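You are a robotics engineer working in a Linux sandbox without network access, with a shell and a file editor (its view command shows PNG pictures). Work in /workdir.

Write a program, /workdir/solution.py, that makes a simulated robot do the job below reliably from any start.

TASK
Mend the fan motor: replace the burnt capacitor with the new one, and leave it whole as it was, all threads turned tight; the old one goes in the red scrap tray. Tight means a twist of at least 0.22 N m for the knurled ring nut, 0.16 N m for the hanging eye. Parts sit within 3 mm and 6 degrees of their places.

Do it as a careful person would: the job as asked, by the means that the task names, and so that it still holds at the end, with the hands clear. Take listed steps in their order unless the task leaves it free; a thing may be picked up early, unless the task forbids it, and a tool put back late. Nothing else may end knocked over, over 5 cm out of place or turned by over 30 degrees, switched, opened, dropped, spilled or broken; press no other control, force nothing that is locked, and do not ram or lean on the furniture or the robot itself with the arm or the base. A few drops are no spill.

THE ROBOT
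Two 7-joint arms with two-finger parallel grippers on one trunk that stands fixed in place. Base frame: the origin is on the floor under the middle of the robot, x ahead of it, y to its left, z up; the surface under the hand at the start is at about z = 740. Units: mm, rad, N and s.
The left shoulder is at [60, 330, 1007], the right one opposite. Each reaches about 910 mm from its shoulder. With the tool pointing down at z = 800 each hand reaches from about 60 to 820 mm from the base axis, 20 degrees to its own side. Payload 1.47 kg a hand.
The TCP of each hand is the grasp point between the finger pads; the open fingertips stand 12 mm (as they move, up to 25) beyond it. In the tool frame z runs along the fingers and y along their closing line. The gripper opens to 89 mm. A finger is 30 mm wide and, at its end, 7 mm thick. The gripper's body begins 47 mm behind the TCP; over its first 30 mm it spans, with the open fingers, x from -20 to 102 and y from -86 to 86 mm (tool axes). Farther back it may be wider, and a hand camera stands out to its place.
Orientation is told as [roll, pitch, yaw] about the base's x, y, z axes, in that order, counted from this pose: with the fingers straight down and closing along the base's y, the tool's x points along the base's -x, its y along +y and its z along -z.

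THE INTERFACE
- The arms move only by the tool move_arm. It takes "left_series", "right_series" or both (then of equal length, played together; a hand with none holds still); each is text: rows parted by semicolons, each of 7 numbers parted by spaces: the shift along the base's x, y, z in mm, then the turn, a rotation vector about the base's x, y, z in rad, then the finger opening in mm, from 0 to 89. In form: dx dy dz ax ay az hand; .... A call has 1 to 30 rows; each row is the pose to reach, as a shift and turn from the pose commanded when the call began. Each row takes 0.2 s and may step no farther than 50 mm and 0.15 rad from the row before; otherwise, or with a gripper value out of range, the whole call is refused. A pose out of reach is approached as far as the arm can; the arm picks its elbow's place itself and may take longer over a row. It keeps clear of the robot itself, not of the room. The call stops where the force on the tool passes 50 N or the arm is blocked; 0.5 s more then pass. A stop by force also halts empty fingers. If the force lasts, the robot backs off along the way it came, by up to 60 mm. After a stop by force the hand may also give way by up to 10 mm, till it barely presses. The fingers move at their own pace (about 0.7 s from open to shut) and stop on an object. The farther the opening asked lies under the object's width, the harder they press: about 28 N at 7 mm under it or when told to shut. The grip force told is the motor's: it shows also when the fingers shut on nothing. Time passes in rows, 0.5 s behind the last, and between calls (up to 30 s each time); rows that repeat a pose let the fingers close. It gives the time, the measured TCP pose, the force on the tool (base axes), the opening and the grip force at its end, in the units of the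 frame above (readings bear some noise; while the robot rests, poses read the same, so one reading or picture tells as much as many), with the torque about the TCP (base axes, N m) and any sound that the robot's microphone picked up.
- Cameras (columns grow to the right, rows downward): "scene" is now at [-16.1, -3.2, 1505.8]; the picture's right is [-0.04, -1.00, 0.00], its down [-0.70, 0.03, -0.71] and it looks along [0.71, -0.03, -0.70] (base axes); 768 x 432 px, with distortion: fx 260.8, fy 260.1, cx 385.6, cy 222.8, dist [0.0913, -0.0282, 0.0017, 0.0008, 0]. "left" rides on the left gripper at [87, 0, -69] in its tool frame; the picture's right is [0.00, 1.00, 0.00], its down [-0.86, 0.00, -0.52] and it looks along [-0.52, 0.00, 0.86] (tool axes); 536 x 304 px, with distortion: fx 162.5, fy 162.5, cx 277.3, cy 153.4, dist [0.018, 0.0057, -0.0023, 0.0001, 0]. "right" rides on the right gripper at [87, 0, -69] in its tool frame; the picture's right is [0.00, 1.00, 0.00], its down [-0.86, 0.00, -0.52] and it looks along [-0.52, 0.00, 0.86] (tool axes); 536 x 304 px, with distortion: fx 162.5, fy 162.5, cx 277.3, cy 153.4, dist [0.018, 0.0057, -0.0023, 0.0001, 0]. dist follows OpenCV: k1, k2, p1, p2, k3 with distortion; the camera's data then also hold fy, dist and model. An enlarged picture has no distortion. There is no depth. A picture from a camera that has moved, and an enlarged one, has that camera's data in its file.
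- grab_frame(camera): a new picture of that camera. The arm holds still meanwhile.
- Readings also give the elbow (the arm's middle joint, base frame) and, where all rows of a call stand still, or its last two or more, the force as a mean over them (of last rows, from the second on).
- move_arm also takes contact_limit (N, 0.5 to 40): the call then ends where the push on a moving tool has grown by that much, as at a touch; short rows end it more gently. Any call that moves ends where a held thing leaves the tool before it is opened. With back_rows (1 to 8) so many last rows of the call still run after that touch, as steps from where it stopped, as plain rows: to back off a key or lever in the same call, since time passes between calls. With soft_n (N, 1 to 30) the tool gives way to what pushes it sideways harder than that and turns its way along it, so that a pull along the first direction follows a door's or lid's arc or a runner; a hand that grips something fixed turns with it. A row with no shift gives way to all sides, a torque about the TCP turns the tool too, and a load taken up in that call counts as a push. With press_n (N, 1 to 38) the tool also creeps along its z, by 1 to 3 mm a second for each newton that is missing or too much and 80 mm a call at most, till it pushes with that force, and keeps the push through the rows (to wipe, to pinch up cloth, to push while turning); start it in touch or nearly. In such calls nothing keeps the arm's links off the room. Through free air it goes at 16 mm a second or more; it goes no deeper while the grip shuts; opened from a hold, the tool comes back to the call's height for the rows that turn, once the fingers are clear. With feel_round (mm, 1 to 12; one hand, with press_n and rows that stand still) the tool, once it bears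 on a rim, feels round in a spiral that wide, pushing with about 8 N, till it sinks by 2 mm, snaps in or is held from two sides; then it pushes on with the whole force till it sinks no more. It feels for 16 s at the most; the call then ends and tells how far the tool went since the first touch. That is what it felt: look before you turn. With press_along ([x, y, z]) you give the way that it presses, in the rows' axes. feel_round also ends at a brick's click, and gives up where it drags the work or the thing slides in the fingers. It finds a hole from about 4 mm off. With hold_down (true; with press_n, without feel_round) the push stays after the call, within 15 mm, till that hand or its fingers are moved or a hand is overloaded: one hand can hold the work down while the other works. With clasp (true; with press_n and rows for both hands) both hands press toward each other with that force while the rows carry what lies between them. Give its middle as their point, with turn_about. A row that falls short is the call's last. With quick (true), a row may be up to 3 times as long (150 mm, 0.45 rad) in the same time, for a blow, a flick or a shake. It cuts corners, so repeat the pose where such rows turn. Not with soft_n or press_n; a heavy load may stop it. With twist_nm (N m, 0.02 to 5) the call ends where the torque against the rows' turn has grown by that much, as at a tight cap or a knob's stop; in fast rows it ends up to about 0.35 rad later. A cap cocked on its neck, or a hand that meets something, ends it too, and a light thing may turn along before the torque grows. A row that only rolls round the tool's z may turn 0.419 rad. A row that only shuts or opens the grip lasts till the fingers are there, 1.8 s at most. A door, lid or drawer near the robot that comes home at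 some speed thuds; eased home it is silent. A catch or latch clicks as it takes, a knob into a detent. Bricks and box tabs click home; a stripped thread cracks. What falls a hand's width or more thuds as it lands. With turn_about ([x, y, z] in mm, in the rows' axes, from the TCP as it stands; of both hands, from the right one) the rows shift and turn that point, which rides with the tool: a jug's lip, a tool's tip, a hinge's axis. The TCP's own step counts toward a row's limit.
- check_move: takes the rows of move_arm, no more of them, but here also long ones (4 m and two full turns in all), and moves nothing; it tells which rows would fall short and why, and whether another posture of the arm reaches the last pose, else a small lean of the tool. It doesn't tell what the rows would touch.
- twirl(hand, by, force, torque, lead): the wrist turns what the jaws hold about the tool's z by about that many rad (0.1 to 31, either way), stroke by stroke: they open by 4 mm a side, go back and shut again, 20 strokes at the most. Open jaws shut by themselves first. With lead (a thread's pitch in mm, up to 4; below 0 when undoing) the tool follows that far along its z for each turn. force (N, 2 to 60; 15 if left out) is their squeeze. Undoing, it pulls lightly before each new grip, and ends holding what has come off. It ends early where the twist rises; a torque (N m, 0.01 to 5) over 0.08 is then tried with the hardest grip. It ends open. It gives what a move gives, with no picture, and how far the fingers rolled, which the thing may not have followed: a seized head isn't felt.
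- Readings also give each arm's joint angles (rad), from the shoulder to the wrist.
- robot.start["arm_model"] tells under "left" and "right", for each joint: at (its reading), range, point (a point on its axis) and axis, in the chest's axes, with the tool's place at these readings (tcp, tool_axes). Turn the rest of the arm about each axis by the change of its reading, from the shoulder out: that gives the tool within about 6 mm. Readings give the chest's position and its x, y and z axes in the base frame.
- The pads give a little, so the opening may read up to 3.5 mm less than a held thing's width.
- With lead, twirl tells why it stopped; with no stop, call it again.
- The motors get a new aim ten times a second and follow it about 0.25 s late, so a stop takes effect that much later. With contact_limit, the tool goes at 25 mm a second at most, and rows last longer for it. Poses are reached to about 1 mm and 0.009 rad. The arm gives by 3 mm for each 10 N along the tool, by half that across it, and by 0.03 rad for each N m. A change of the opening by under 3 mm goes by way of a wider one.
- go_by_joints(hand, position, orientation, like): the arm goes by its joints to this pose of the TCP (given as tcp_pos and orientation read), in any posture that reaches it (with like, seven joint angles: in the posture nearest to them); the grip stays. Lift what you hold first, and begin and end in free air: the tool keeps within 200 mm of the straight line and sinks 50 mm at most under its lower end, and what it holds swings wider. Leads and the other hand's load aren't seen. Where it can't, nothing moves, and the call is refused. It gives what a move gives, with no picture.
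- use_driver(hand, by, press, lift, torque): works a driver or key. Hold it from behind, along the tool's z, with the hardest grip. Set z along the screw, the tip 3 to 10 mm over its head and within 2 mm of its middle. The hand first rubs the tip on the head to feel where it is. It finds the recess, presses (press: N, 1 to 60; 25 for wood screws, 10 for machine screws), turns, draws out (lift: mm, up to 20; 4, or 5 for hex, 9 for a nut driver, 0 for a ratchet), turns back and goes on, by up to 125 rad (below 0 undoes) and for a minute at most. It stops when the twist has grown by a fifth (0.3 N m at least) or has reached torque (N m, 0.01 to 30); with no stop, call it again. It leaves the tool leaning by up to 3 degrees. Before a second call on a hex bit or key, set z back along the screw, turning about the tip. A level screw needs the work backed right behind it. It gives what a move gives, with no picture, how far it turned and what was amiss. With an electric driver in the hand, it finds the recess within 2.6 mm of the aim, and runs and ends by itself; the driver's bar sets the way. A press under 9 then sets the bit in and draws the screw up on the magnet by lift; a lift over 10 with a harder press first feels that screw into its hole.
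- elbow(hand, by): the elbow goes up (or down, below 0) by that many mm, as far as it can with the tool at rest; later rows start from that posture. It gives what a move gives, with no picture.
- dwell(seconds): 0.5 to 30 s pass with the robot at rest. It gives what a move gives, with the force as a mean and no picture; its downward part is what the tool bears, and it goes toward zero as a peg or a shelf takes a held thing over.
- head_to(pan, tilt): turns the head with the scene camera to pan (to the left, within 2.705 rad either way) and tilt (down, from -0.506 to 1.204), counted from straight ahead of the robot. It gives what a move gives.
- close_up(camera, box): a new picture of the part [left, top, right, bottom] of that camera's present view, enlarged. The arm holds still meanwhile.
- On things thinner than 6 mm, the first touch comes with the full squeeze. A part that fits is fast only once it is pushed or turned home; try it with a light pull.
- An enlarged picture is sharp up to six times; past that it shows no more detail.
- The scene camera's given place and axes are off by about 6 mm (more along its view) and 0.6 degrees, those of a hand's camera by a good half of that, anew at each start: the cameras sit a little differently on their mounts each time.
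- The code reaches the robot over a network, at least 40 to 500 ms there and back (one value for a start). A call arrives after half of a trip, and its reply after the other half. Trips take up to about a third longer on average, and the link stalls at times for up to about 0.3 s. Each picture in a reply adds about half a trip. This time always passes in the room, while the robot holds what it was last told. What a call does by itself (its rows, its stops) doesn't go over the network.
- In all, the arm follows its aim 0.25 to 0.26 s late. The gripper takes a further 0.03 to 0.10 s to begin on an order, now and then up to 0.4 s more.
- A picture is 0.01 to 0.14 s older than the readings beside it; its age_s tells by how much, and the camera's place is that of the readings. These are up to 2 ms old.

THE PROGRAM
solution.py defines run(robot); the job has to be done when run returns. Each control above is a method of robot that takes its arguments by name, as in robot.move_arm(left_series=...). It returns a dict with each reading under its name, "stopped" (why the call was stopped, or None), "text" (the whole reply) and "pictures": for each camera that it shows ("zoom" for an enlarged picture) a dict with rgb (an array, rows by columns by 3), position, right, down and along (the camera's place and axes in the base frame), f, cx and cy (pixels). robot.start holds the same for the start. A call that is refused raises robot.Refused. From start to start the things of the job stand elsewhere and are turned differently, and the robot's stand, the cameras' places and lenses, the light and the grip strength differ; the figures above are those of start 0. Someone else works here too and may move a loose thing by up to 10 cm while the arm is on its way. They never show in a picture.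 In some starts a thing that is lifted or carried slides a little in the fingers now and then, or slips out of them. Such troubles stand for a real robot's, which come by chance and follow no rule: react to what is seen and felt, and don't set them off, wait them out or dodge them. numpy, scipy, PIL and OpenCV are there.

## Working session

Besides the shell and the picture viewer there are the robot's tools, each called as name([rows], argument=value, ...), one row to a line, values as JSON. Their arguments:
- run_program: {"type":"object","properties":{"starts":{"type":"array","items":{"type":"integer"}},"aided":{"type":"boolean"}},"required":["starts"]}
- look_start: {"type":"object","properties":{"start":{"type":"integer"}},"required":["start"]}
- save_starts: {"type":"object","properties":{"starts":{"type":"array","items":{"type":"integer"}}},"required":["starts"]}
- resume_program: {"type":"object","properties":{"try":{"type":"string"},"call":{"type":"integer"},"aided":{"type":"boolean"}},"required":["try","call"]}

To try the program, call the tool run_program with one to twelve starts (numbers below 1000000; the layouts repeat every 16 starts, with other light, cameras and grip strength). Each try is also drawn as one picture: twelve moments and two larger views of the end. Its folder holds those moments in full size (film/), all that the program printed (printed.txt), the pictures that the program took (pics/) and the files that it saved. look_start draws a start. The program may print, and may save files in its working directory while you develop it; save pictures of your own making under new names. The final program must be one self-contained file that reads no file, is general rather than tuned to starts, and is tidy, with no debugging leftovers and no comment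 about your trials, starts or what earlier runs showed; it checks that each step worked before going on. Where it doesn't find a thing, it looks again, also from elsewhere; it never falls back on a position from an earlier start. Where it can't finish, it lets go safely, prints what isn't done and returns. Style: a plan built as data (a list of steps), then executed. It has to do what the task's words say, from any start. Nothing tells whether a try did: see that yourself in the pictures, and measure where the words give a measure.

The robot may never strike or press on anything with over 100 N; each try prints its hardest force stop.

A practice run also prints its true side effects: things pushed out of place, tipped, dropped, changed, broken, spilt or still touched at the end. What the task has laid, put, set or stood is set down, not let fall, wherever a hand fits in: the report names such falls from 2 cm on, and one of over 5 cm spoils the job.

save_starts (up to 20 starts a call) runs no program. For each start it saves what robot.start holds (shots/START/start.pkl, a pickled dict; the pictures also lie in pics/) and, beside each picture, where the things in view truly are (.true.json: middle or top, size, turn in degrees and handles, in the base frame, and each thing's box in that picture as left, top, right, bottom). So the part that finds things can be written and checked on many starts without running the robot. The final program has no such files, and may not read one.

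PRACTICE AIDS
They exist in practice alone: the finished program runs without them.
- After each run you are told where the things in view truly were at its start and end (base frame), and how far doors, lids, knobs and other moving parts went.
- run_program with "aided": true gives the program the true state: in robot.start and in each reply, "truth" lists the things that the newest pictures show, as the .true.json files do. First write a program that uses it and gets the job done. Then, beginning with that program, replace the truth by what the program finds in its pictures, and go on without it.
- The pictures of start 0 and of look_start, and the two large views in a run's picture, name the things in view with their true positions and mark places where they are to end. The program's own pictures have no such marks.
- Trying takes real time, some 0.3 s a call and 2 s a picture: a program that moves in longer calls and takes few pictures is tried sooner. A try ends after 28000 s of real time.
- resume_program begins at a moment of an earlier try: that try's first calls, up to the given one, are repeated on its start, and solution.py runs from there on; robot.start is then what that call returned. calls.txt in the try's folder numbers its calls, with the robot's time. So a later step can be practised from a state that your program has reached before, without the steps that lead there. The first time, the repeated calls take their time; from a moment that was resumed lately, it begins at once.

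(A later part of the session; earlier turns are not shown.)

```bash
cd /workdir; ls; ls src dev; wc -l src/*.py dev/*.py; cat src/10_motion.py
```

```text
build.sh
dev
pics
runs
shots
solution.py
src
start0
dev:
aided.py
all.png
base.py
cal.py
cal2.py
cal3.py
ds.py
e1.py
e10.py
e11.py
e2.py
e3.py
e4.py
e5.py
e6.py
e7.py
e8.py
e9.py
log.py
m.png
mont.py
motion_old.py
rec.py
short.py
t_chart.py
t_col.py
t_fit.py

src:
10_motion.py
20_parts.py
30_sight.py
35_match.py
40_bench.py
50_job.py
  218 src/10_motion.py
   76 src/20_parts.py
  176 src/30_sight.py
   97 src/35_match.py
   91 src/40_bench.py
  414 src/50_job.py
   55 dev/aided.py
  112 dev/base.py
   51 dev/cal.py
   24 dev/cal2.py
   21 dev/cal3.py
   34 dev/ds.py
   17 dev/e1.py
   92 dev/e10.py
   28 dev/e11.py
   18 dev/e2.py
   24 dev/e3.py
   19 dev/e4.py
   42 dev/e5.py
   39 dev/e6.py
   54 dev/e7.py
   71 dev/e8.py
   47 dev/e9.py
   54 dev/log.py
   20 dev/mont.py
  120 dev/motion_old.py
   21 dev/rec.py
   13 dev/short.py
   18 dev/t_chart.py
   19 dev/t_col.py
   22 dev/t_fit.py
 2107 total
"""Replaces the burnt capacitor of a fan motor and puts the motor together again.

The plan at the end of the file lists the steps. Units are mm, rad and N, in the robot's base frame.
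"""
import itertools
import math
from dataclasses import dataclass
from functools import cached_property

import cv2
import numpy as np
from scipy.optimize import least_squares, minimize
from scipy.spatial.transform import Rotation

UP = np.array([0.0, 0.0, 1.0])
TOOL_DOWN = np.diag([-1.0, 1.0, -1.0])
ROLL_LIMIT = 2.75
STRETCH_LIMIT = 630.0


class Trouble(Exception):
    """A step did not work out."""


class Dropped(Trouble):
    """A part has left the fingers."""

    def __init__(self, part, pose):
        super().__init__(f"the {part.name} slipped out of the fingers")
        self.part, self.pose = part, pose


# ---------------------------------------------------------------- geometry

def wrap(angle):
    return (angle + math.pi) % (2 * math.pi) - math.pi


def turn(vector):
    return Rotation.from_rotvec(vector).as_matrix()


def turn_vector(axes):
    return Rotation.from_matrix(axes).as_rotvec()


def rot_z(angle):
    return turn([0.0, 0.0, angle])


def rot_y(angle):
    return turn([0.0, angle, 0.0])


def unit(vector):
    return np.asarray(vector, float) / np.linalg.norm(vector)


@dataclass(frozen=True, eq=False)
class Pose:
    """A place with three axes (the columns of a rotation matrix)."""
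    pos: np.ndarray
    axes: np.ndarray

    def __matmul__(self, other):
        return Pose(self.carry(other.pos), self.axes @ other.axes)

    def inverse(self):
        return Pose(-self.axes.T @ self.pos, self.axes.T)

    def carry(self, points):
        return np.asarray(points, float) @ self.axes.T + self.pos

    def shifted(self, delta):
        return Pose(self.pos + delta, self.axes)

    def spun(self, angle):
        return Pose(self.pos, rot_z(angle) @ self.axes)

    @property
    def yaw(self):
        return math.atan2(-self.axes[0, 1], self.axes[1, 1])


def upright(pos, yaw=0.0):
    return Pose(np.array(pos, float), rot_z(yaw))


def tool_pose(pos, yaw, lean=0.0):
    """The tool pointing down, turned by yaw; a positive lean raises the camera side."""
    return Pose(np.array(pos, float), rot_z(yaw) @ rot_y(lean) @ TOOL_DOWN)


# ---------------------------------------------------------------- the arms

def fingertip(opening):
    """How far the fingertips stand beyond the TCP at an opening."""
    return float(np.interp(opening, [0, 10, 25, 40, 55, 70, 89], [24.3, 25.2, 25.3, 24.2, 22.1, 18.9, 12.5]))


def hand_points(opening):
    """Points on the outline of the fingers, the gripper's body and the wrist, in the tool frame."""
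    half, tip = opening / 2, fingertip(opening)
    fingers = [(x, side * (half + out), z) for x in (-15, 0, 15) for side in (-1, 1)
               for out, z in ((0, tip), (8, tip), (17, tip - 18), (34, -25))]
    body = [(x, y, -47) for x in (-20, 0, 20) for y in np.linspace(-86, 86, 9)]
    camera = [(x, y, z) for x in (40, 60, 80, 102) for y in (-40, -20, 0, 20, 40) for z in (-47, -90)]
    wrist = [(r * math.cos(a), r * math.sin(a), z) for r, z in ((52, -100), (62, -170), (62, -250))
             for a in np.arange(16) * math.pi / 8]
    return np.array(fingers + body + camera + wrist, float)


class Hand:
    """One arm: its latest readings, its moves and what it holds."""

    def __init__(self, robot, side):
        self.robot, self.side = robot, side
        self.sign = 1.0 if side == "left" else -1.0
        self.shoulder = np.array([60.0, 330.0 * self.sign, 1007.0])
        self.load, self.hold, self.load_width = None, None, 0.0
        self.read(robot.start)
        self.grip = min(self.opening, 89.0)

    def read(self, reply):
        side = self.side
        self.pos = np.array(reply[side + "_tcp_pos"], float)
        self.pose = Pose(self.pos, Rotation.from_euler("xyz", reply[side + "_orientation"]).as_matrix() @ TOOL_DOWN)
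        self.opening = reply[side + "_opening"]
        self.force = np.array(reply[side + "_wrist_force"], float)
        self.twist = reply[side + "_ft_torque"][2]
        self.wrist_roll = self.sign * reply[side + "_joint angles"][6]
        self.stopped = reply["stopped"]
        self.text = reply["text"]

    def bearing(self, pos):
        return math.atan2(pos[1] - self.shoulder[1], pos[0] - self.shoulder[0])

    def roll_for(self, pose):
        """The wrist's roll at a pose: 0 with the camera facing away from the shoulder."""
        return wrap(pose.yaw - self.bearing(pose.pos) - math.pi)

    def stretch_for(self, pose):
        """The distance from the shoulder to the wrist joint at a pose."""
        wrist = pose.carry([0, 0, -247]) - self.shoulder
        along = wrist @ pose.axes[:, 2]
        return math.hypot(along, np.linalg.norm(wrist - along * pose.axes[:, 2]) - 76)

    def reaches(self, pose):
        return 210 < self.stretch_for(pose) < STRETCH_LIMIT and abs(self.roll_for(pose)) < ROLL_LIMIT

    def outline(self):
        """Points on the hand and on what it holds, in the tool frame."""
        points = hand_points(max(self.opening, self.grip))
        return np.vstack([points, self.hold.carry(self.load.points)]) if self.load else points

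    def play(self, rows, **options):
        text = "; ".join(" ".join(f"{value:.4f}" for value in [*row, self.grip]) for row in rows)
        try:
            self.read(self.robot.move_arm(**{self.side + "_series": text}, **options))
        except self.robot.Refused as refusal:
            raise Trouble(f"a move of the {self.side} arm was refused: {refusal}")
        if self.load and self.opening < 0.6 * self.load_width:
            part, self.load = self.load, None
            raise Dropped(part, self.pose @ self.hold)

    def stay(self, rows=1, **options):
        self.play([[0.0] * 6] * rows, **options)

    def set_grip(self, opening):
        self.grip = opening
        self.stay()

    def shift(self, delta, step=40.0, **options):
        count = min(max(1, math.ceil(np.linalg.norm(delta) / step)), 30)
        self.play([[*(delta * k / count), 0, 0, 0] for k in range(1, count + 1)], **options)

    def roll(self, angle, rise=0.0, step=0.41, rest=0, **options):
        count = max(1, math.ceil(abs(angle) / step))
        rows = [[0, 0, rise * k / count, 0, 0, angle * k / count] for k in range(1, count + 1)]
        self.play(rows + rows[-1:] * rest, **options)

    def way_to(self, goal):
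        """The straight way to a pose, as a function of 0..1, and the angle turned on it."""
        start = self.pose
        roll = self.wrist_roll - wrap(self.bearing(goal.pos) - self.bearing(start.pos))
        swings = wrap(goal.yaw - start.yaw) + 2 * math.pi * np.array([-1, 0, 1])
        swing = swings[np.argmin(np.abs(roll + swings + 0.25 * self.sign))]
        tilt = turn_vector(rot_z(-swing) @ goal.axes @ start.axes.T)

        def way(t):
            return Pose(start.pos + t * (goal.pos - start.pos), rot_z(swing * t) @ turn(tilt * t) @ start.axes)
        return way, abs(swing) + np.linalg.norm(tilt)

    def go(self, goal, step=45.0, **options):
        """Moves straight to a pose; tells whether it got there."""
        for _ in range(4):
            way, angle = self.way_to(goal)
            count = max(1, math.ceil(np.linalg.norm(goal.pos - self.pos) / step), math.ceil(angle / 0.14))
            poses = [way(k / count) for k in range(1, min(count, 20 if angle > 2.8 else 30) + 1)]
            self.play([[*(p.pos - self.pos), *turn_vector(p.axes @ self.pose.axes.T)] for p in poses], **options)
            if self.stopped or len(poses) == count:
                break
        return not self.stopped and np.linalg.norm(goal.pos - self.pos) < 8

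    def settle(self, goal, within=0.5, tries=3):
        """Takes out the small error that a move leaves."""
        for _ in range(tries):
            error, twist = goal.pos - self.pos, turn_vector(goal.axes @ self.pose.axes.T)
            if np.abs(error / [1, 1, 1.5]).max() < within and np.abs(twist).max() < 0.012:
                break
            if np.linalg.norm(error) > 10 or np.linalg.norm(twist) > 0.12:
                raise Trouble(f"the {self.side} hand did not get to its place")
            self.play([[*(0.8 * error), *(0.8 * twist)]])

    def lower(self, depth, force=4.0):
        """Goes down till something is felt; tells whether it was."""
        self.shift(-depth * UP, step=2.5, contact_limit=force)
        return bool(self.stopped)
```

```bash
cd /workdir; cat src/20_parts.py src/30_sight.py
```

```text
# ---------------------------------------------------------------- the things

def block(x, y, z):
    return np.array(list(itertools.product(x, y, z)), float)


def turned(*profile):
    """A round body about z, from (radius, height) pairs."""
    angles = np.arange(24) * math.pi / 12
    return np.array([(r * math.cos(a), r * math.sin(a), z) for r, z in profile for a in angles])


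def ring(radius, wire, height):
    """A ring in the x-z plane, as a chain of convex pieces."""
    section = turned((wire, 0.0))[::2] + [radius, 0, 0]
    sections = [section @ rot_y(a).T + height * UP for a in np.arange(17) * math.pi / 8]
    return [np.vstack(pair) for pair in zip(sections, sections[1:])]


@dataclass(frozen=True, eq=False)
class Part:
    """A loose thing. Its frame: origin in the middle of its foot, z up, y along the fingers' closing line."""
    name: str
    pieces: list        # its shape, as convex clouds of points
    tint: str
    period: float       # the turn about z after which it is the same again
    width: float = 0.0  # between the pads
    grip: float = 0.0   # the TCP over its foot
    opening: float = 0.0
    seat: tuple = ()    # its foot on the motor: from the shaft, and over the table
    way_out: tuple = ()  # from the seat: toward the shoulder, and up
    pitch: float = 0.0  # of its thread
    tight: float = 0.0  # N m

    @cached_property
    def points(self):
        return np.vstack(self.pieces)

    @cached_property
    def height(self):
        return self.points[:, 2].max()

    @cached_property
    def middle(self):
        return self.height / 2 * UP

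    @cached_property
    def radius(self):
        return np.hypot(*self.points[:, :2].T).max()


ROUND = math.pi / 12
CAPACITOR = dict(pieces=[block((-9, 9), (-19, 19), (0, 28))], width=38, grip=35, opening=54,
                 seat=(-31, 66), way_out=((0, 24),))
EYE = Part("hanging eye", [turned((11, 0), (11, 16)), *ring(16.25, 4.25, 32)], "steel", math.pi,
           width=8.5, grip=44, opening=55, seat=(0, 154), way_out=((0, 26),), pitch=1.25, tight=0.16)
NUT = Part("knurled ring nut", [turned((18, 0), (18, 12))], "brass", ROUND,
           width=36, grip=25.7, opening=52, seat=(0, 138), way_out=((0, 42),), pitch=1.5, tight=0.22)
CANOPY = Part("canopy", [turned((59.5, 0), (59.5, 28), (52, 44), (20, 58)), turned((19.75, 50), (19.75, 76))], "cream", ROUND,
              width=39.5, grip=83, opening=58, seat=(0, 62), way_out=((0, 50), (30, 88), (32, 120)))
CLIP = Part("clip", [block((-6, 6), (-26, 26), (29, 32)), block((-6, 6), (-26, -23.3), (0, 32)),
                     block((-6, 6), (23.3, 26), (0, 32))], "orange", math.pi,
            width=52, grip=36, opening=66, seat=(-31, 66), way_out=((0, 42),))
OLD = Part("burnt capacitor", tint="burnt", period=math.pi, **CAPACITOR)
NEW = Part("new capacitor", tint="blue", period=2 * math.pi, **CAPACITOR)
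TRAY = Part("scrap tray", [block((-50, 50), (-65, 65), (0, 30))], "red", math.pi)

# Patches on the new capacitor's top: the middle and the ends of the large line of print, and the blanks beside the small one.
PRINT = [block(np.linspace(*x, 6), np.outer((-1, 1), np.linspace(*y, 8)).ravel(), (28,))[None]
         for x, y in (((0, 6), (0, 11)), ((2, 6), (12, 15.5)), ((-6, -2), (12, 15.5)))]
MOTOR_STEPS = ((150, 13), (105, 62), (9, 168))  # board, housing, shaft: radius and height
VENT_COUNT, VENT_RADIUS, VENT_HEIGHT = 24, 67.5, 62.2
TRAY_FLOOR = 4.0
LEAFLET_SLOPE, LEAFLET_HEIGHT = 2.8, 270.0


# ---------------------------------------------------------------- seeing

def ramp(value, low, high):
    return np.clip((value - low) / (high - low), 0.0, 1.0)


def band(value, low, high, soft):
    return np.minimum(ramp(value, low - soft, low + soft), ramp(value, high + soft, high - soft))


# Each tint as a membership of 0..1, from log(R/G), log(B/G) and log(brightness), all relative to the table's grey.
TINTS = {
    "grey": lambda r, b, v: band(r, -0.14, 0.10, 0.02) * band(b, -0.12, 0.10, 0.02) * ramp(v, -1.0, -0.8),
    "cream": lambda r, b, v: band(r - b, 0.1, 0.45, 0.04) * ramp(v, -0.5, -0.3),
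    "wood": lambda r, b, v: band(r, 0.22, 0.55, 0.04) * band(b, -0.7, -0.2, 0.04),
    "blue": lambda r, b, v: ramp(b - r, 0.3, 0.7),
    "red": lambda r, b, v: ramp(r, 0.4, 0.8) * ramp(b, -0.5, -0.25),
    "orange": lambda r, b, v: ramp(r, 0.35, 0.6) * ramp(b, -0.3, -0.6),
    "brass": lambda r, b, v: band(r, -0.15, 0.5, 0.06) * ramp(b, -0.45, -0.8),
    "burnt": lambda r, b, v: ramp(r - b, 0.1, 0.3) * ramp(v, -0.4, -0.8),
    "steel": lambda r, b, v: 0.5 * band(r - b, -0.2, 0.6, 0.1),
    "black": lambda r, b, v: band(r - b, -0.25, 0.3, 0.05) * ramp(v, -0.6, -0.8),
}


class View:
    """A picture without distortion and the camera that took it."""

    def __init__(self, picture, pos, axes, grey):
        self.rgb = picture["rgb"].astype(np.float32)
        self.f, self.centre = picture["f"], np.array([picture["cx"], picture["cy"]])
        self.pos, self.axes, self.grey = pos, axes, grey

    def shrunk(self, factor):
        rgb = cv2.resize(self.rgb, None, fx=factor, fy=factor, interpolation=cv2.INTER_AREA)
        cx, cy = (self.centre + 0.5) * factor - 0.5
        return View(dict(rgb=rgb, f=self.f * factor, cx=cx, cy=cy), self.pos, self.axes, self.grey)

    def project(self, points):
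        local = (np.asarray(points, float) - self.pos) @ self.axes
        return local[..., :2] / np.maximum(local[..., 2:], 1.0) * self.f + self.centre

    def on_level(self, pixels, z):
        flat = (np.asarray(pixels, float) - self.centre) / self.f
        rays = np.concatenate([flat, np.ones_like(flat[..., :1])], -1) @ self.axes.T
        return self.pos + rays * (z - self.pos[2]) / np.minimum(rays[..., 2:], -1e-3)

    @cached_property
    def smooth(self):
        return cv2.GaussianBlur(self.rgb, (0, 0), 0.9)

    @cached_property
    def slopes(self):
        """The steepness of the colours, and its direction as the cosine and sine of the doubled angle."""
        logs = np.log(self.smooth + 25)
        dx, dy = cv2.Sobel(logs, -1, 1, 0) / 8, cv2.Sobel(logs, -1, 0, 1) / 8
        power = (dx * dx + dy * dy).mean(2) + 1e-12
        return np.sqrt(power), (dx * dx - dy * dy).mean(2) / power, 2 * (dx * dy).mean(2) / power

    def tint(self, name):
        logs = np.log((self.smooth + 4) / (self.grey + 4))
        red, green, blue = np.moveaxis(logs, -1, 0)
        return TINTS[name](red - green, blue - green, logs.max(-1)).astype(np.float32)

    def from_above(self, image, points):
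        """What the image shows at a grid of points."""
        pixels = self.project(points).astype(np.float32)
        return cv2.remap(image, pixels[..., 0], pixels[..., 1], cv2.INTER_LINEAR)


def axes_of(picture):
    return np.column_stack([picture["right"], picture["down"], picture["along"]])


class Camera:
    """Takes enlarged pictures of places in the room."""

    def __init__(self, robot, name):
        self.robot, self.name = robot, name
        self.whole = robot.start["pictures"][name]
        self.size = np.array(self.whole["rgb"].shape[1::-1])
        self.pose = Pose(np.array(self.whole["position"]), axes_of(self.whole))
        self.grey = np.full(3, 128.0, np.float32)

    def expected_pose(self):
        return self.pose

    def true_pose(self, picture):
        self.pose = Pose(np.array(picture["position"]), axes_of(picture))
        return self.pose

    def look(self, points=None):
        """A picture that takes in the points, or all that the camera sees."""
        low, high = np.zeros(2), self.size
        if points is not None:
            pose = self.expected_pose()
            pixels = View(self.whole, pose.pos, pose.axes, self.grey).project(points)
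            low, high = pixels.min(0), pixels.max(0)
        span = self.size * np.clip(((high - low) / self.size).max(), 1 / 6, 1)
        corner = np.clip((low + high - span) / 2, 0, self.size - span)
        box = [int(round(v)) for v in (*corner, *(corner + span))]
        self.picture = self.robot.close_up(camera=self.name, box=box)["pictures"]["zoom"]
        pose = self.true_pose(self.picture)
        return View(self.picture, pose.pos, pose.axes, self.grey)

    def learn_grey(self, view, points):
        """Takes the table's colour from where the picture shows these points of it."""
        pixels = np.round(view.project(points)).astype(int)
        pixels = pixels[((pixels >= 0) & (pixels < view.rgb.shape[1::-1])).all(1)]
        colours = view.rgb[pixels[:, 1], pixels[:, 0]]
        colours = colours[(np.ptp(colours, axis=1) < 0.25 * colours.max(1)) & (colours.max(1) > 55)]
        if len(colours) > 30:
            self.grey = view.grey = np.median(colours, axis=0)


class HandCamera(Camera):
    """A camera on a hand. Its error on the mount (shift and turn, in its own axes) is found from the motor's vents."""

    def __init__(self, robot, hand):
        super().__init__(robot, hand.side)
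        self.hand = hand
        self.mount = hand.pose.inverse() @ self.pose
        self.error = np.zeros(6)

    def expected_pose(self):
        return self.hand.pose @ self.mount

    def true_pose(self, picture):
        return self.pose_with(self.error, self.hand.pos, axes_of(picture))

    def pose_with(self, error, tcp, axes):
        return Pose(tcp + axes @ (self.mount.pos @ self.mount.axes + error[:3]), axes @ turn(error[3:]))


def find_vents(view, near, level):
    """The pixels of the motor's vents that are in full sight, and the middle of their circle."""
    light = view.rgb.mean(2)
    around = cv2.morphologyEx(cv2.GaussianBlur(light, (0, 0), 1), cv2.MORPH_CLOSE, np.ones((15, 15)))
    count, labels, stats, middles = cv2.connectedComponentsWithStats((light < 0.58 * around).astype(np.uint8))
    pixels = []
    for k in range(1, count):
        if 12 <= stats[k, cv2.CC_STAT_AREA] <= 400:
            spot = view.on_level(np.argwhere(labels == k)[:, ::-1], level)[:, :2]
            narrow, long = np.sqrt(12 * np.abs(np.linalg.eigvalsh(np.cov(spot.T))))
            if 6.0 < long < 7.8 and 1.8 < narrow < 3.8:
                pixels.append(middles[k])
    if len(pixels) < 6:
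        return np.zeros((0, 2)), None
    pixels = np.array(pixels)
    spots = view.on_level(pixels, level)[:, :2]
    middles = near[:2] + np.array(list(itertools.product(range(-60, 61), repeat=2)))
    misses = np.abs(np.linalg.norm(spots - middles[:, None], axis=2) - VENT_RADIUS)
    best = np.argmin(np.minimum(misses, 4).sum(1))
    pixels = pixels[misses[best] < 3.5]
    return (pixels, middles[best]) if len(pixels) >= 6 else (np.zeros((0, 2)), None)


def calibrate(camera, sightings, motor):
    """Fits the motor's foot and the camera's error to sightings (picture, TCP, vent pixels)."""
    def misses(x):
        spots = []
        for picture, tcp, pixels in sightings:
            pose = camera.pose_with(x[3:], tcp, axes_of(picture))
            spots.append(View(picture, pose.pos, pose.axes, None).on_level(pixels, x[2] + VENT_HEIGHT) - x[:3])
        spots = np.vstack(spots)
        phases = np.exp(1j * VENT_COUNT * np.arctan2(spots[:, 1], spots[:, 0]))
        return np.r_[np.hypot(spots[:, 0], spots[:, 1]) - VENT_RADIUS,
                     np.angle(phases / phases.sum()) / VENT_COUNT * VENT_RADIUS,
                     (x[2] - motor[2]) / 3, x[3:6] / 30, x[6:] / 0.06]
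    fit = least_squares(misses, np.r_[motor, np.zeros(6)], loss="soft_l1", f_scale=0.2, x_scale=[1] * 6 + [0.01] * 3)
    if np.median(np.abs(fit.fun)) > 0.3:
        raise Trouble("the views of the motor do not agree")
    camera.error = fit.x[3:]
    return fit.x[:3]
```

```bash
cd /workdir; cat src/35_match.py src/40_bench.py
```

```text
# ---------------------------------------------------------------- fitting shapes to pictures

SLIDE_AND_SPIN = np.array([[1, 0, 0, 0, 0, 0], [0, 1, 0, 0, 0, 0], [0, 0, 0, 0, 0, 0.04]])


@dataclass(frozen=True)
class Match:
    pose: Pose
    score: float
    outline: float  # the share of the outline that lies on edges
    fill: float     # the share of the inside that has the part's colour


class Evidence:
    """What a picture says for a part: its colour inside a silhouette, and edges along the outline."""
    PAD = 200

    def __init__(self, view, part, near):
        self.view, self.part = view, part
        self.scale = view.f / np.linalg.norm(near - view.pos)
        self.size = self.scale * np.prod(np.ptp(part.points, axis=0)) ** (1 / 3)
        steep, cosine, sine = view.slopes
        faint = max(0.006, 2.5 * np.percentile(steep, 30))
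        ridge = (steep / cv2.dilate(steep, np.ones((5, 5)))) ** 2 * steep ** 2 / (steep ** 2 + faint ** 2)
        seen = np.ones_like(steep) if part is OLD else 1 - cv2.erode(view.tint("black"), np.ones((3, 3)))
        layers = np.dstack([2 * view.tint(part.tint) - 1, ridge * cosine, ridge * sine, np.ones_like(steep)]) * seen[..., None]
        self.layers = np.pad(layers.astype(np.float32), ((self.PAD,) * 2, (self.PAD,) * 2, (0, 0)))

    def template(self, pose):
        """The silhouette's corner in the layers, and the weights of its pixels."""
        outlines = [self.view.project(pose.carry(piece)) for piece in self.part.pieces]
        corner = np.floor(np.vstack(outlines).min(0)).astype(int) - 3
        size = np.minimum(np.ceil(np.vstack(outlines).max(0)).astype(int) + 4 - corner, 600)
        mask = np.zeros(size[::-1] * 3, np.uint8)
        for outline in outlines:
            cv2.fillConvexPoly(mask, cv2.convexHull(np.int32(((outline - corner) * 3 + 1) * 8)), 255, shift=3)
        mask = cv2.GaussianBlur(cv2.resize(mask, tuple(size), interpolation=cv2.INTER_AREA) / np.float32(255), (3, 3), 0.6)
        dx, dy = cv2.Sobel(mask, -1, 1, 0) / 8, cv2.Sobel(mask, -1, 0, 1) / 8
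        steep = np.hypot(dx, dy) + 1e-6
        edge = np.dstack([(dx * dx - dy * dy) / steep, 2 * dx * dy / steep, -0.25 * steep]) / np.float32(3 * self.size)
        return corner + self.PAD, np.dstack([mask / np.float32(self.size ** 2), edge])

    def window(self, corner, size):
        if (corner < 0).any() or (corner + size > self.layers.shape[1::-1]).any():
            return np.zeros((*size[::-1], 4), np.float32)
        return self.layers[corner[1]:corner[1] + size[1], corner[0]:corner[0] + size[0]]

    def judge(self, pose):
        corner, weights = self.template(pose)
        layers = self.window(corner, np.array(weights.shape[1::-1]))
        colour, cosine, sine, length = np.einsum("ijk,ijk->k", layers, weights)
        area = np.einsum("ij,ij", layers[..., 3], weights[..., 0])
        length = min(length, 0.5 * weights[..., 3].sum())
        return Match(pose, colour + cosine + sine + length + self.lettering(pose), (cosine + sine) / (-4 * length),
                     (1 + colour / max(area, 1e-6)) / 2)

    def lettering(self, pose):
        """How well the print on the new capacitor's top fits a pose."""
        if self.part is not NEW or pose.axes[:, 2] @ unit(self.view.pos - pose.carry(NEW.height * UP)) < 0.25:
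            return 0.0
        middle, ends, blank = (1 - (self.view.from_above(self.layers[self.PAD:, self.PAD:, 0], pose.carry(patch)).mean() + 1) / 2
                               for patch in PRINT)
        return 0.5 * (middle - 0.2 + ends - blank)

    def search(self, pose, reach):
        """Slides a pose on its level to where it fits best."""
        corner, weights = self.template(pose)
        span = min(int(reach * self.scale) + 1, self.PAD // 2)
        layers = self.window(corner - span, np.array(weights.shape[1::-1]) + 2 * span)
        shift = np.array(cv2.minMaxLoc(cv2.matchTemplate(layers, weights, cv2.TM_CCORR))[3]) - span
        middle = pose.carry(self.part.middle)
        return self.judge(pose.shifted(self.view.on_level(self.view.project(middle) + shift, middle[2]) - middle))

    def refine(self, pose, moves):
        """Climbs to the best fit near a pose; moves are the allowed steps (shift, turn about its middle)."""
        middle = pose.carry(self.part.middle)

        def moved(x):
            shift, swing = np.split(x @ moves * 2.5 / self.scale, 2)
            return Pose(middle + shift + turn(swing) @ (pose.pos - middle), turn(swing) @ pose.axes)
        simplex = np.vstack([np.zeros(len(moves)), np.eye(len(moves))])
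        best = minimize(lambda x: -self.judge(moved(x)).score, simplex[0], method="Nelder-Mead",
                        options=dict(initial_simplex=simplex - 1 / (len(moves) + 1), xatol=0.08, fatol=1.0, maxfev=40 * len(moves)))
        return self.judge(moved(best.x))


def fit(view, part, guesses, reach, moves=SLIDE_AND_SPIN):
    """The best match of a part, from coarse to fine, starting from several guesses."""
    near = guesses[0].carry(part.middle)
    fine = Evidence(view, part, near)
    coarse = Evidence(view.shrunk(min(1.0, 36 / fine.size)), part, near)
    matches = [coarse.search(guess, reach) if reach else coarse.judge(guess) for guess in guesses]
    best = sorted(matches, key=lambda match: -match.score)[:5]
    best = sorted((coarse.refine(match.pose, moves) for match in best), key=lambda match: -match.score)[:3]
    return max((fine.refine(match.pose, moves) for match in best), key=lambda match: match.score)


# ---------------------------------------------------------------- the bench

CELL = 5.0


class Bench:
    """What is known of the table: where it is free, and where the motor, the leaflet and the loose things are."""

    def __init__(self):
        self.level = 740.0
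        self.grid = np.stack(np.meshgrid(np.arange(150, 1100, CELL), np.arange(-700, 800, CELL), indexing="ij"), -1)
        self.free = np.zeros(self.grid.shape[:2], bool)
        self.top = np.zeros(self.grid.shape[:2], bool)
        self.leaflet = np.zeros(self.grid.shape[:2], np.float32)
        self.motor = None
        self.poses = {}

    def cells(self, height=0.0):
        return np.dstack([self.grid, np.full(self.grid.shape[:2], self.level + height)])

    def lookup(self, chart, points):
        index = np.round((points[..., :2] - self.grid[0, 0]) / CELL).astype(int)
        index = np.clip(index, 0, np.array(chart.shape) - 1)
        return chart[index[..., 0], index[..., 1]]

    def chart(self, view):
        """Finds the table top, the motor and the leaflet in a picture from the head."""
        def largest(mask):
            count, labels, stats, _ = cv2.connectedComponentsWithStats(mask.astype(np.uint8))
            return labels == 1 + np.argmax(stats[1:, cv2.CC_STAT_AREA]) if count > 1 else mask

        def hull(mask):
            filled = np.zeros(mask.shape, np.uint8)
            if mask.any():
                cv2.fillConvexPoly(filled, cv2.convexHull(cv2.findNonZero(mask.astype(np.uint8))), 1)
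            return filled > 0

        def opened(mask, size=3):
            return cv2.morphologyEx(mask.astype(np.uint8), cv2.MORPH_OPEN, np.ones((size, size))) > 0

        plain = view.tint("grey") * (view.slopes[0] < 0.025)
        self.free = largest(opened(view.from_above(plain, self.cells()) > 0.5))
        self.top = hull(self.free)
        radii = np.hypot(*np.mgrid[-26:27, -26:27]) * CELL
        housing, board = np.float32(radii < 80), np.float32((radii > 85) & (radii < 125))
        cream = cv2.filter2D(view.from_above(view.tint("cream"), self.cells(VENT_HEIGHT)), -1, housing / housing.sum())
        wood = cv2.filter2D(view.from_above(view.tint("wood"), self.cells(MOTOR_STEPS[0][1])), -1, board / board.sum())
        likeness = cream * wood * self.top
        if likeness.max() < 0.08:
            raise Trouble("the motor is not in sight")
        self.motor = upright(self.cells()[likeness == likeness.max()][0])
        outline = view.on_level(view.project(self.motor.carry(turned((120, 0), (120, 62), (80, 120), (35, 215)))), self.level)
        behind_motor = np.zeros(self.free.shape, np.uint8)
        cv2.fillConvexPoly(behind_motor, cv2.convexHull(np.int32((outline[:, 1::-1] - self.grid[0, 0, ::-1]) / CELL)), 1)
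        loose = cv2.dilate(view.from_above(view.tint("red") + view.tint("blue"), self.cells()), np.ones((7, 7))) > 0.5
        rest = self.top & ~self.free & ~loose & (behind_motor == 0)
        count, labels, stats, _ = cv2.connectedComponentsWithStats(np.uint8(opened(rest, 7)))
        depth = np.cumsum(hull((labels > 0) & (stats[labels, cv2.CC_STAT_AREA] * CELL ** 2 > 100 ** 2)), axis=0) * CELL
        self.leaflet = np.minimum(LEAFLET_SLOPE * depth, LEAFLET_HEIGHT).astype(np.float32)

    def seat(self, part):
        return self.motor @ upright([part.seat[0], 0.0, part.seat[1]])

    def columns(self, skip=()):
        """Everything on the table as upright cylinders: x, y, radius, top."""
        found = [(*self.motor.pos[:2], radius, self.level + height) for radius, height in MOTOR_STEPS]
        for part, pose in self.poses.items():
            if part not in skip:
                for piece in part.pieces:
                    points = pose.carry(piece)
                    middle = points[:, :2].mean(0)
                    found.append((*middle, np.linalg.norm(points[:, :2] - middle, axis=1).max(), points[:, 2].max()))
        return np.array(found)

    def overlap(self, points, margin, skip=()):
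        """How far a cloud of points (or each of several) must rise to be clear of all that is within a margin of it."""
        columns = self.columns(skip)
        over = np.linalg.norm(points[..., None, :2] - columns[:, :2], axis=-1) < columns[:, 2] + margin
        tops = np.where(over, columns[:, 3], self.level).max(-1)
        reach = 2 * math.ceil(margin / CELL) + 1
        leaflet = self.level + self.lookup(cv2.dilate(self.leaflet, np.ones((reach, reach))), points)
        return (np.maximum(tops, leaflet) - points[..., 2]).max(-1)

    def room(self, skip=()):
        """For each cell, how far it is from the table's edge and from all that stands on the table."""
        room = cv2.distanceTransform(self.free.astype(np.uint8), cv2.DIST_L2, 5) * CELL
        for x, y, radius, _ in self.columns(skip):
            room = np.minimum(room, np.linalg.norm(self.grid - [x, y], axis=-1) - radius)
        return room
```

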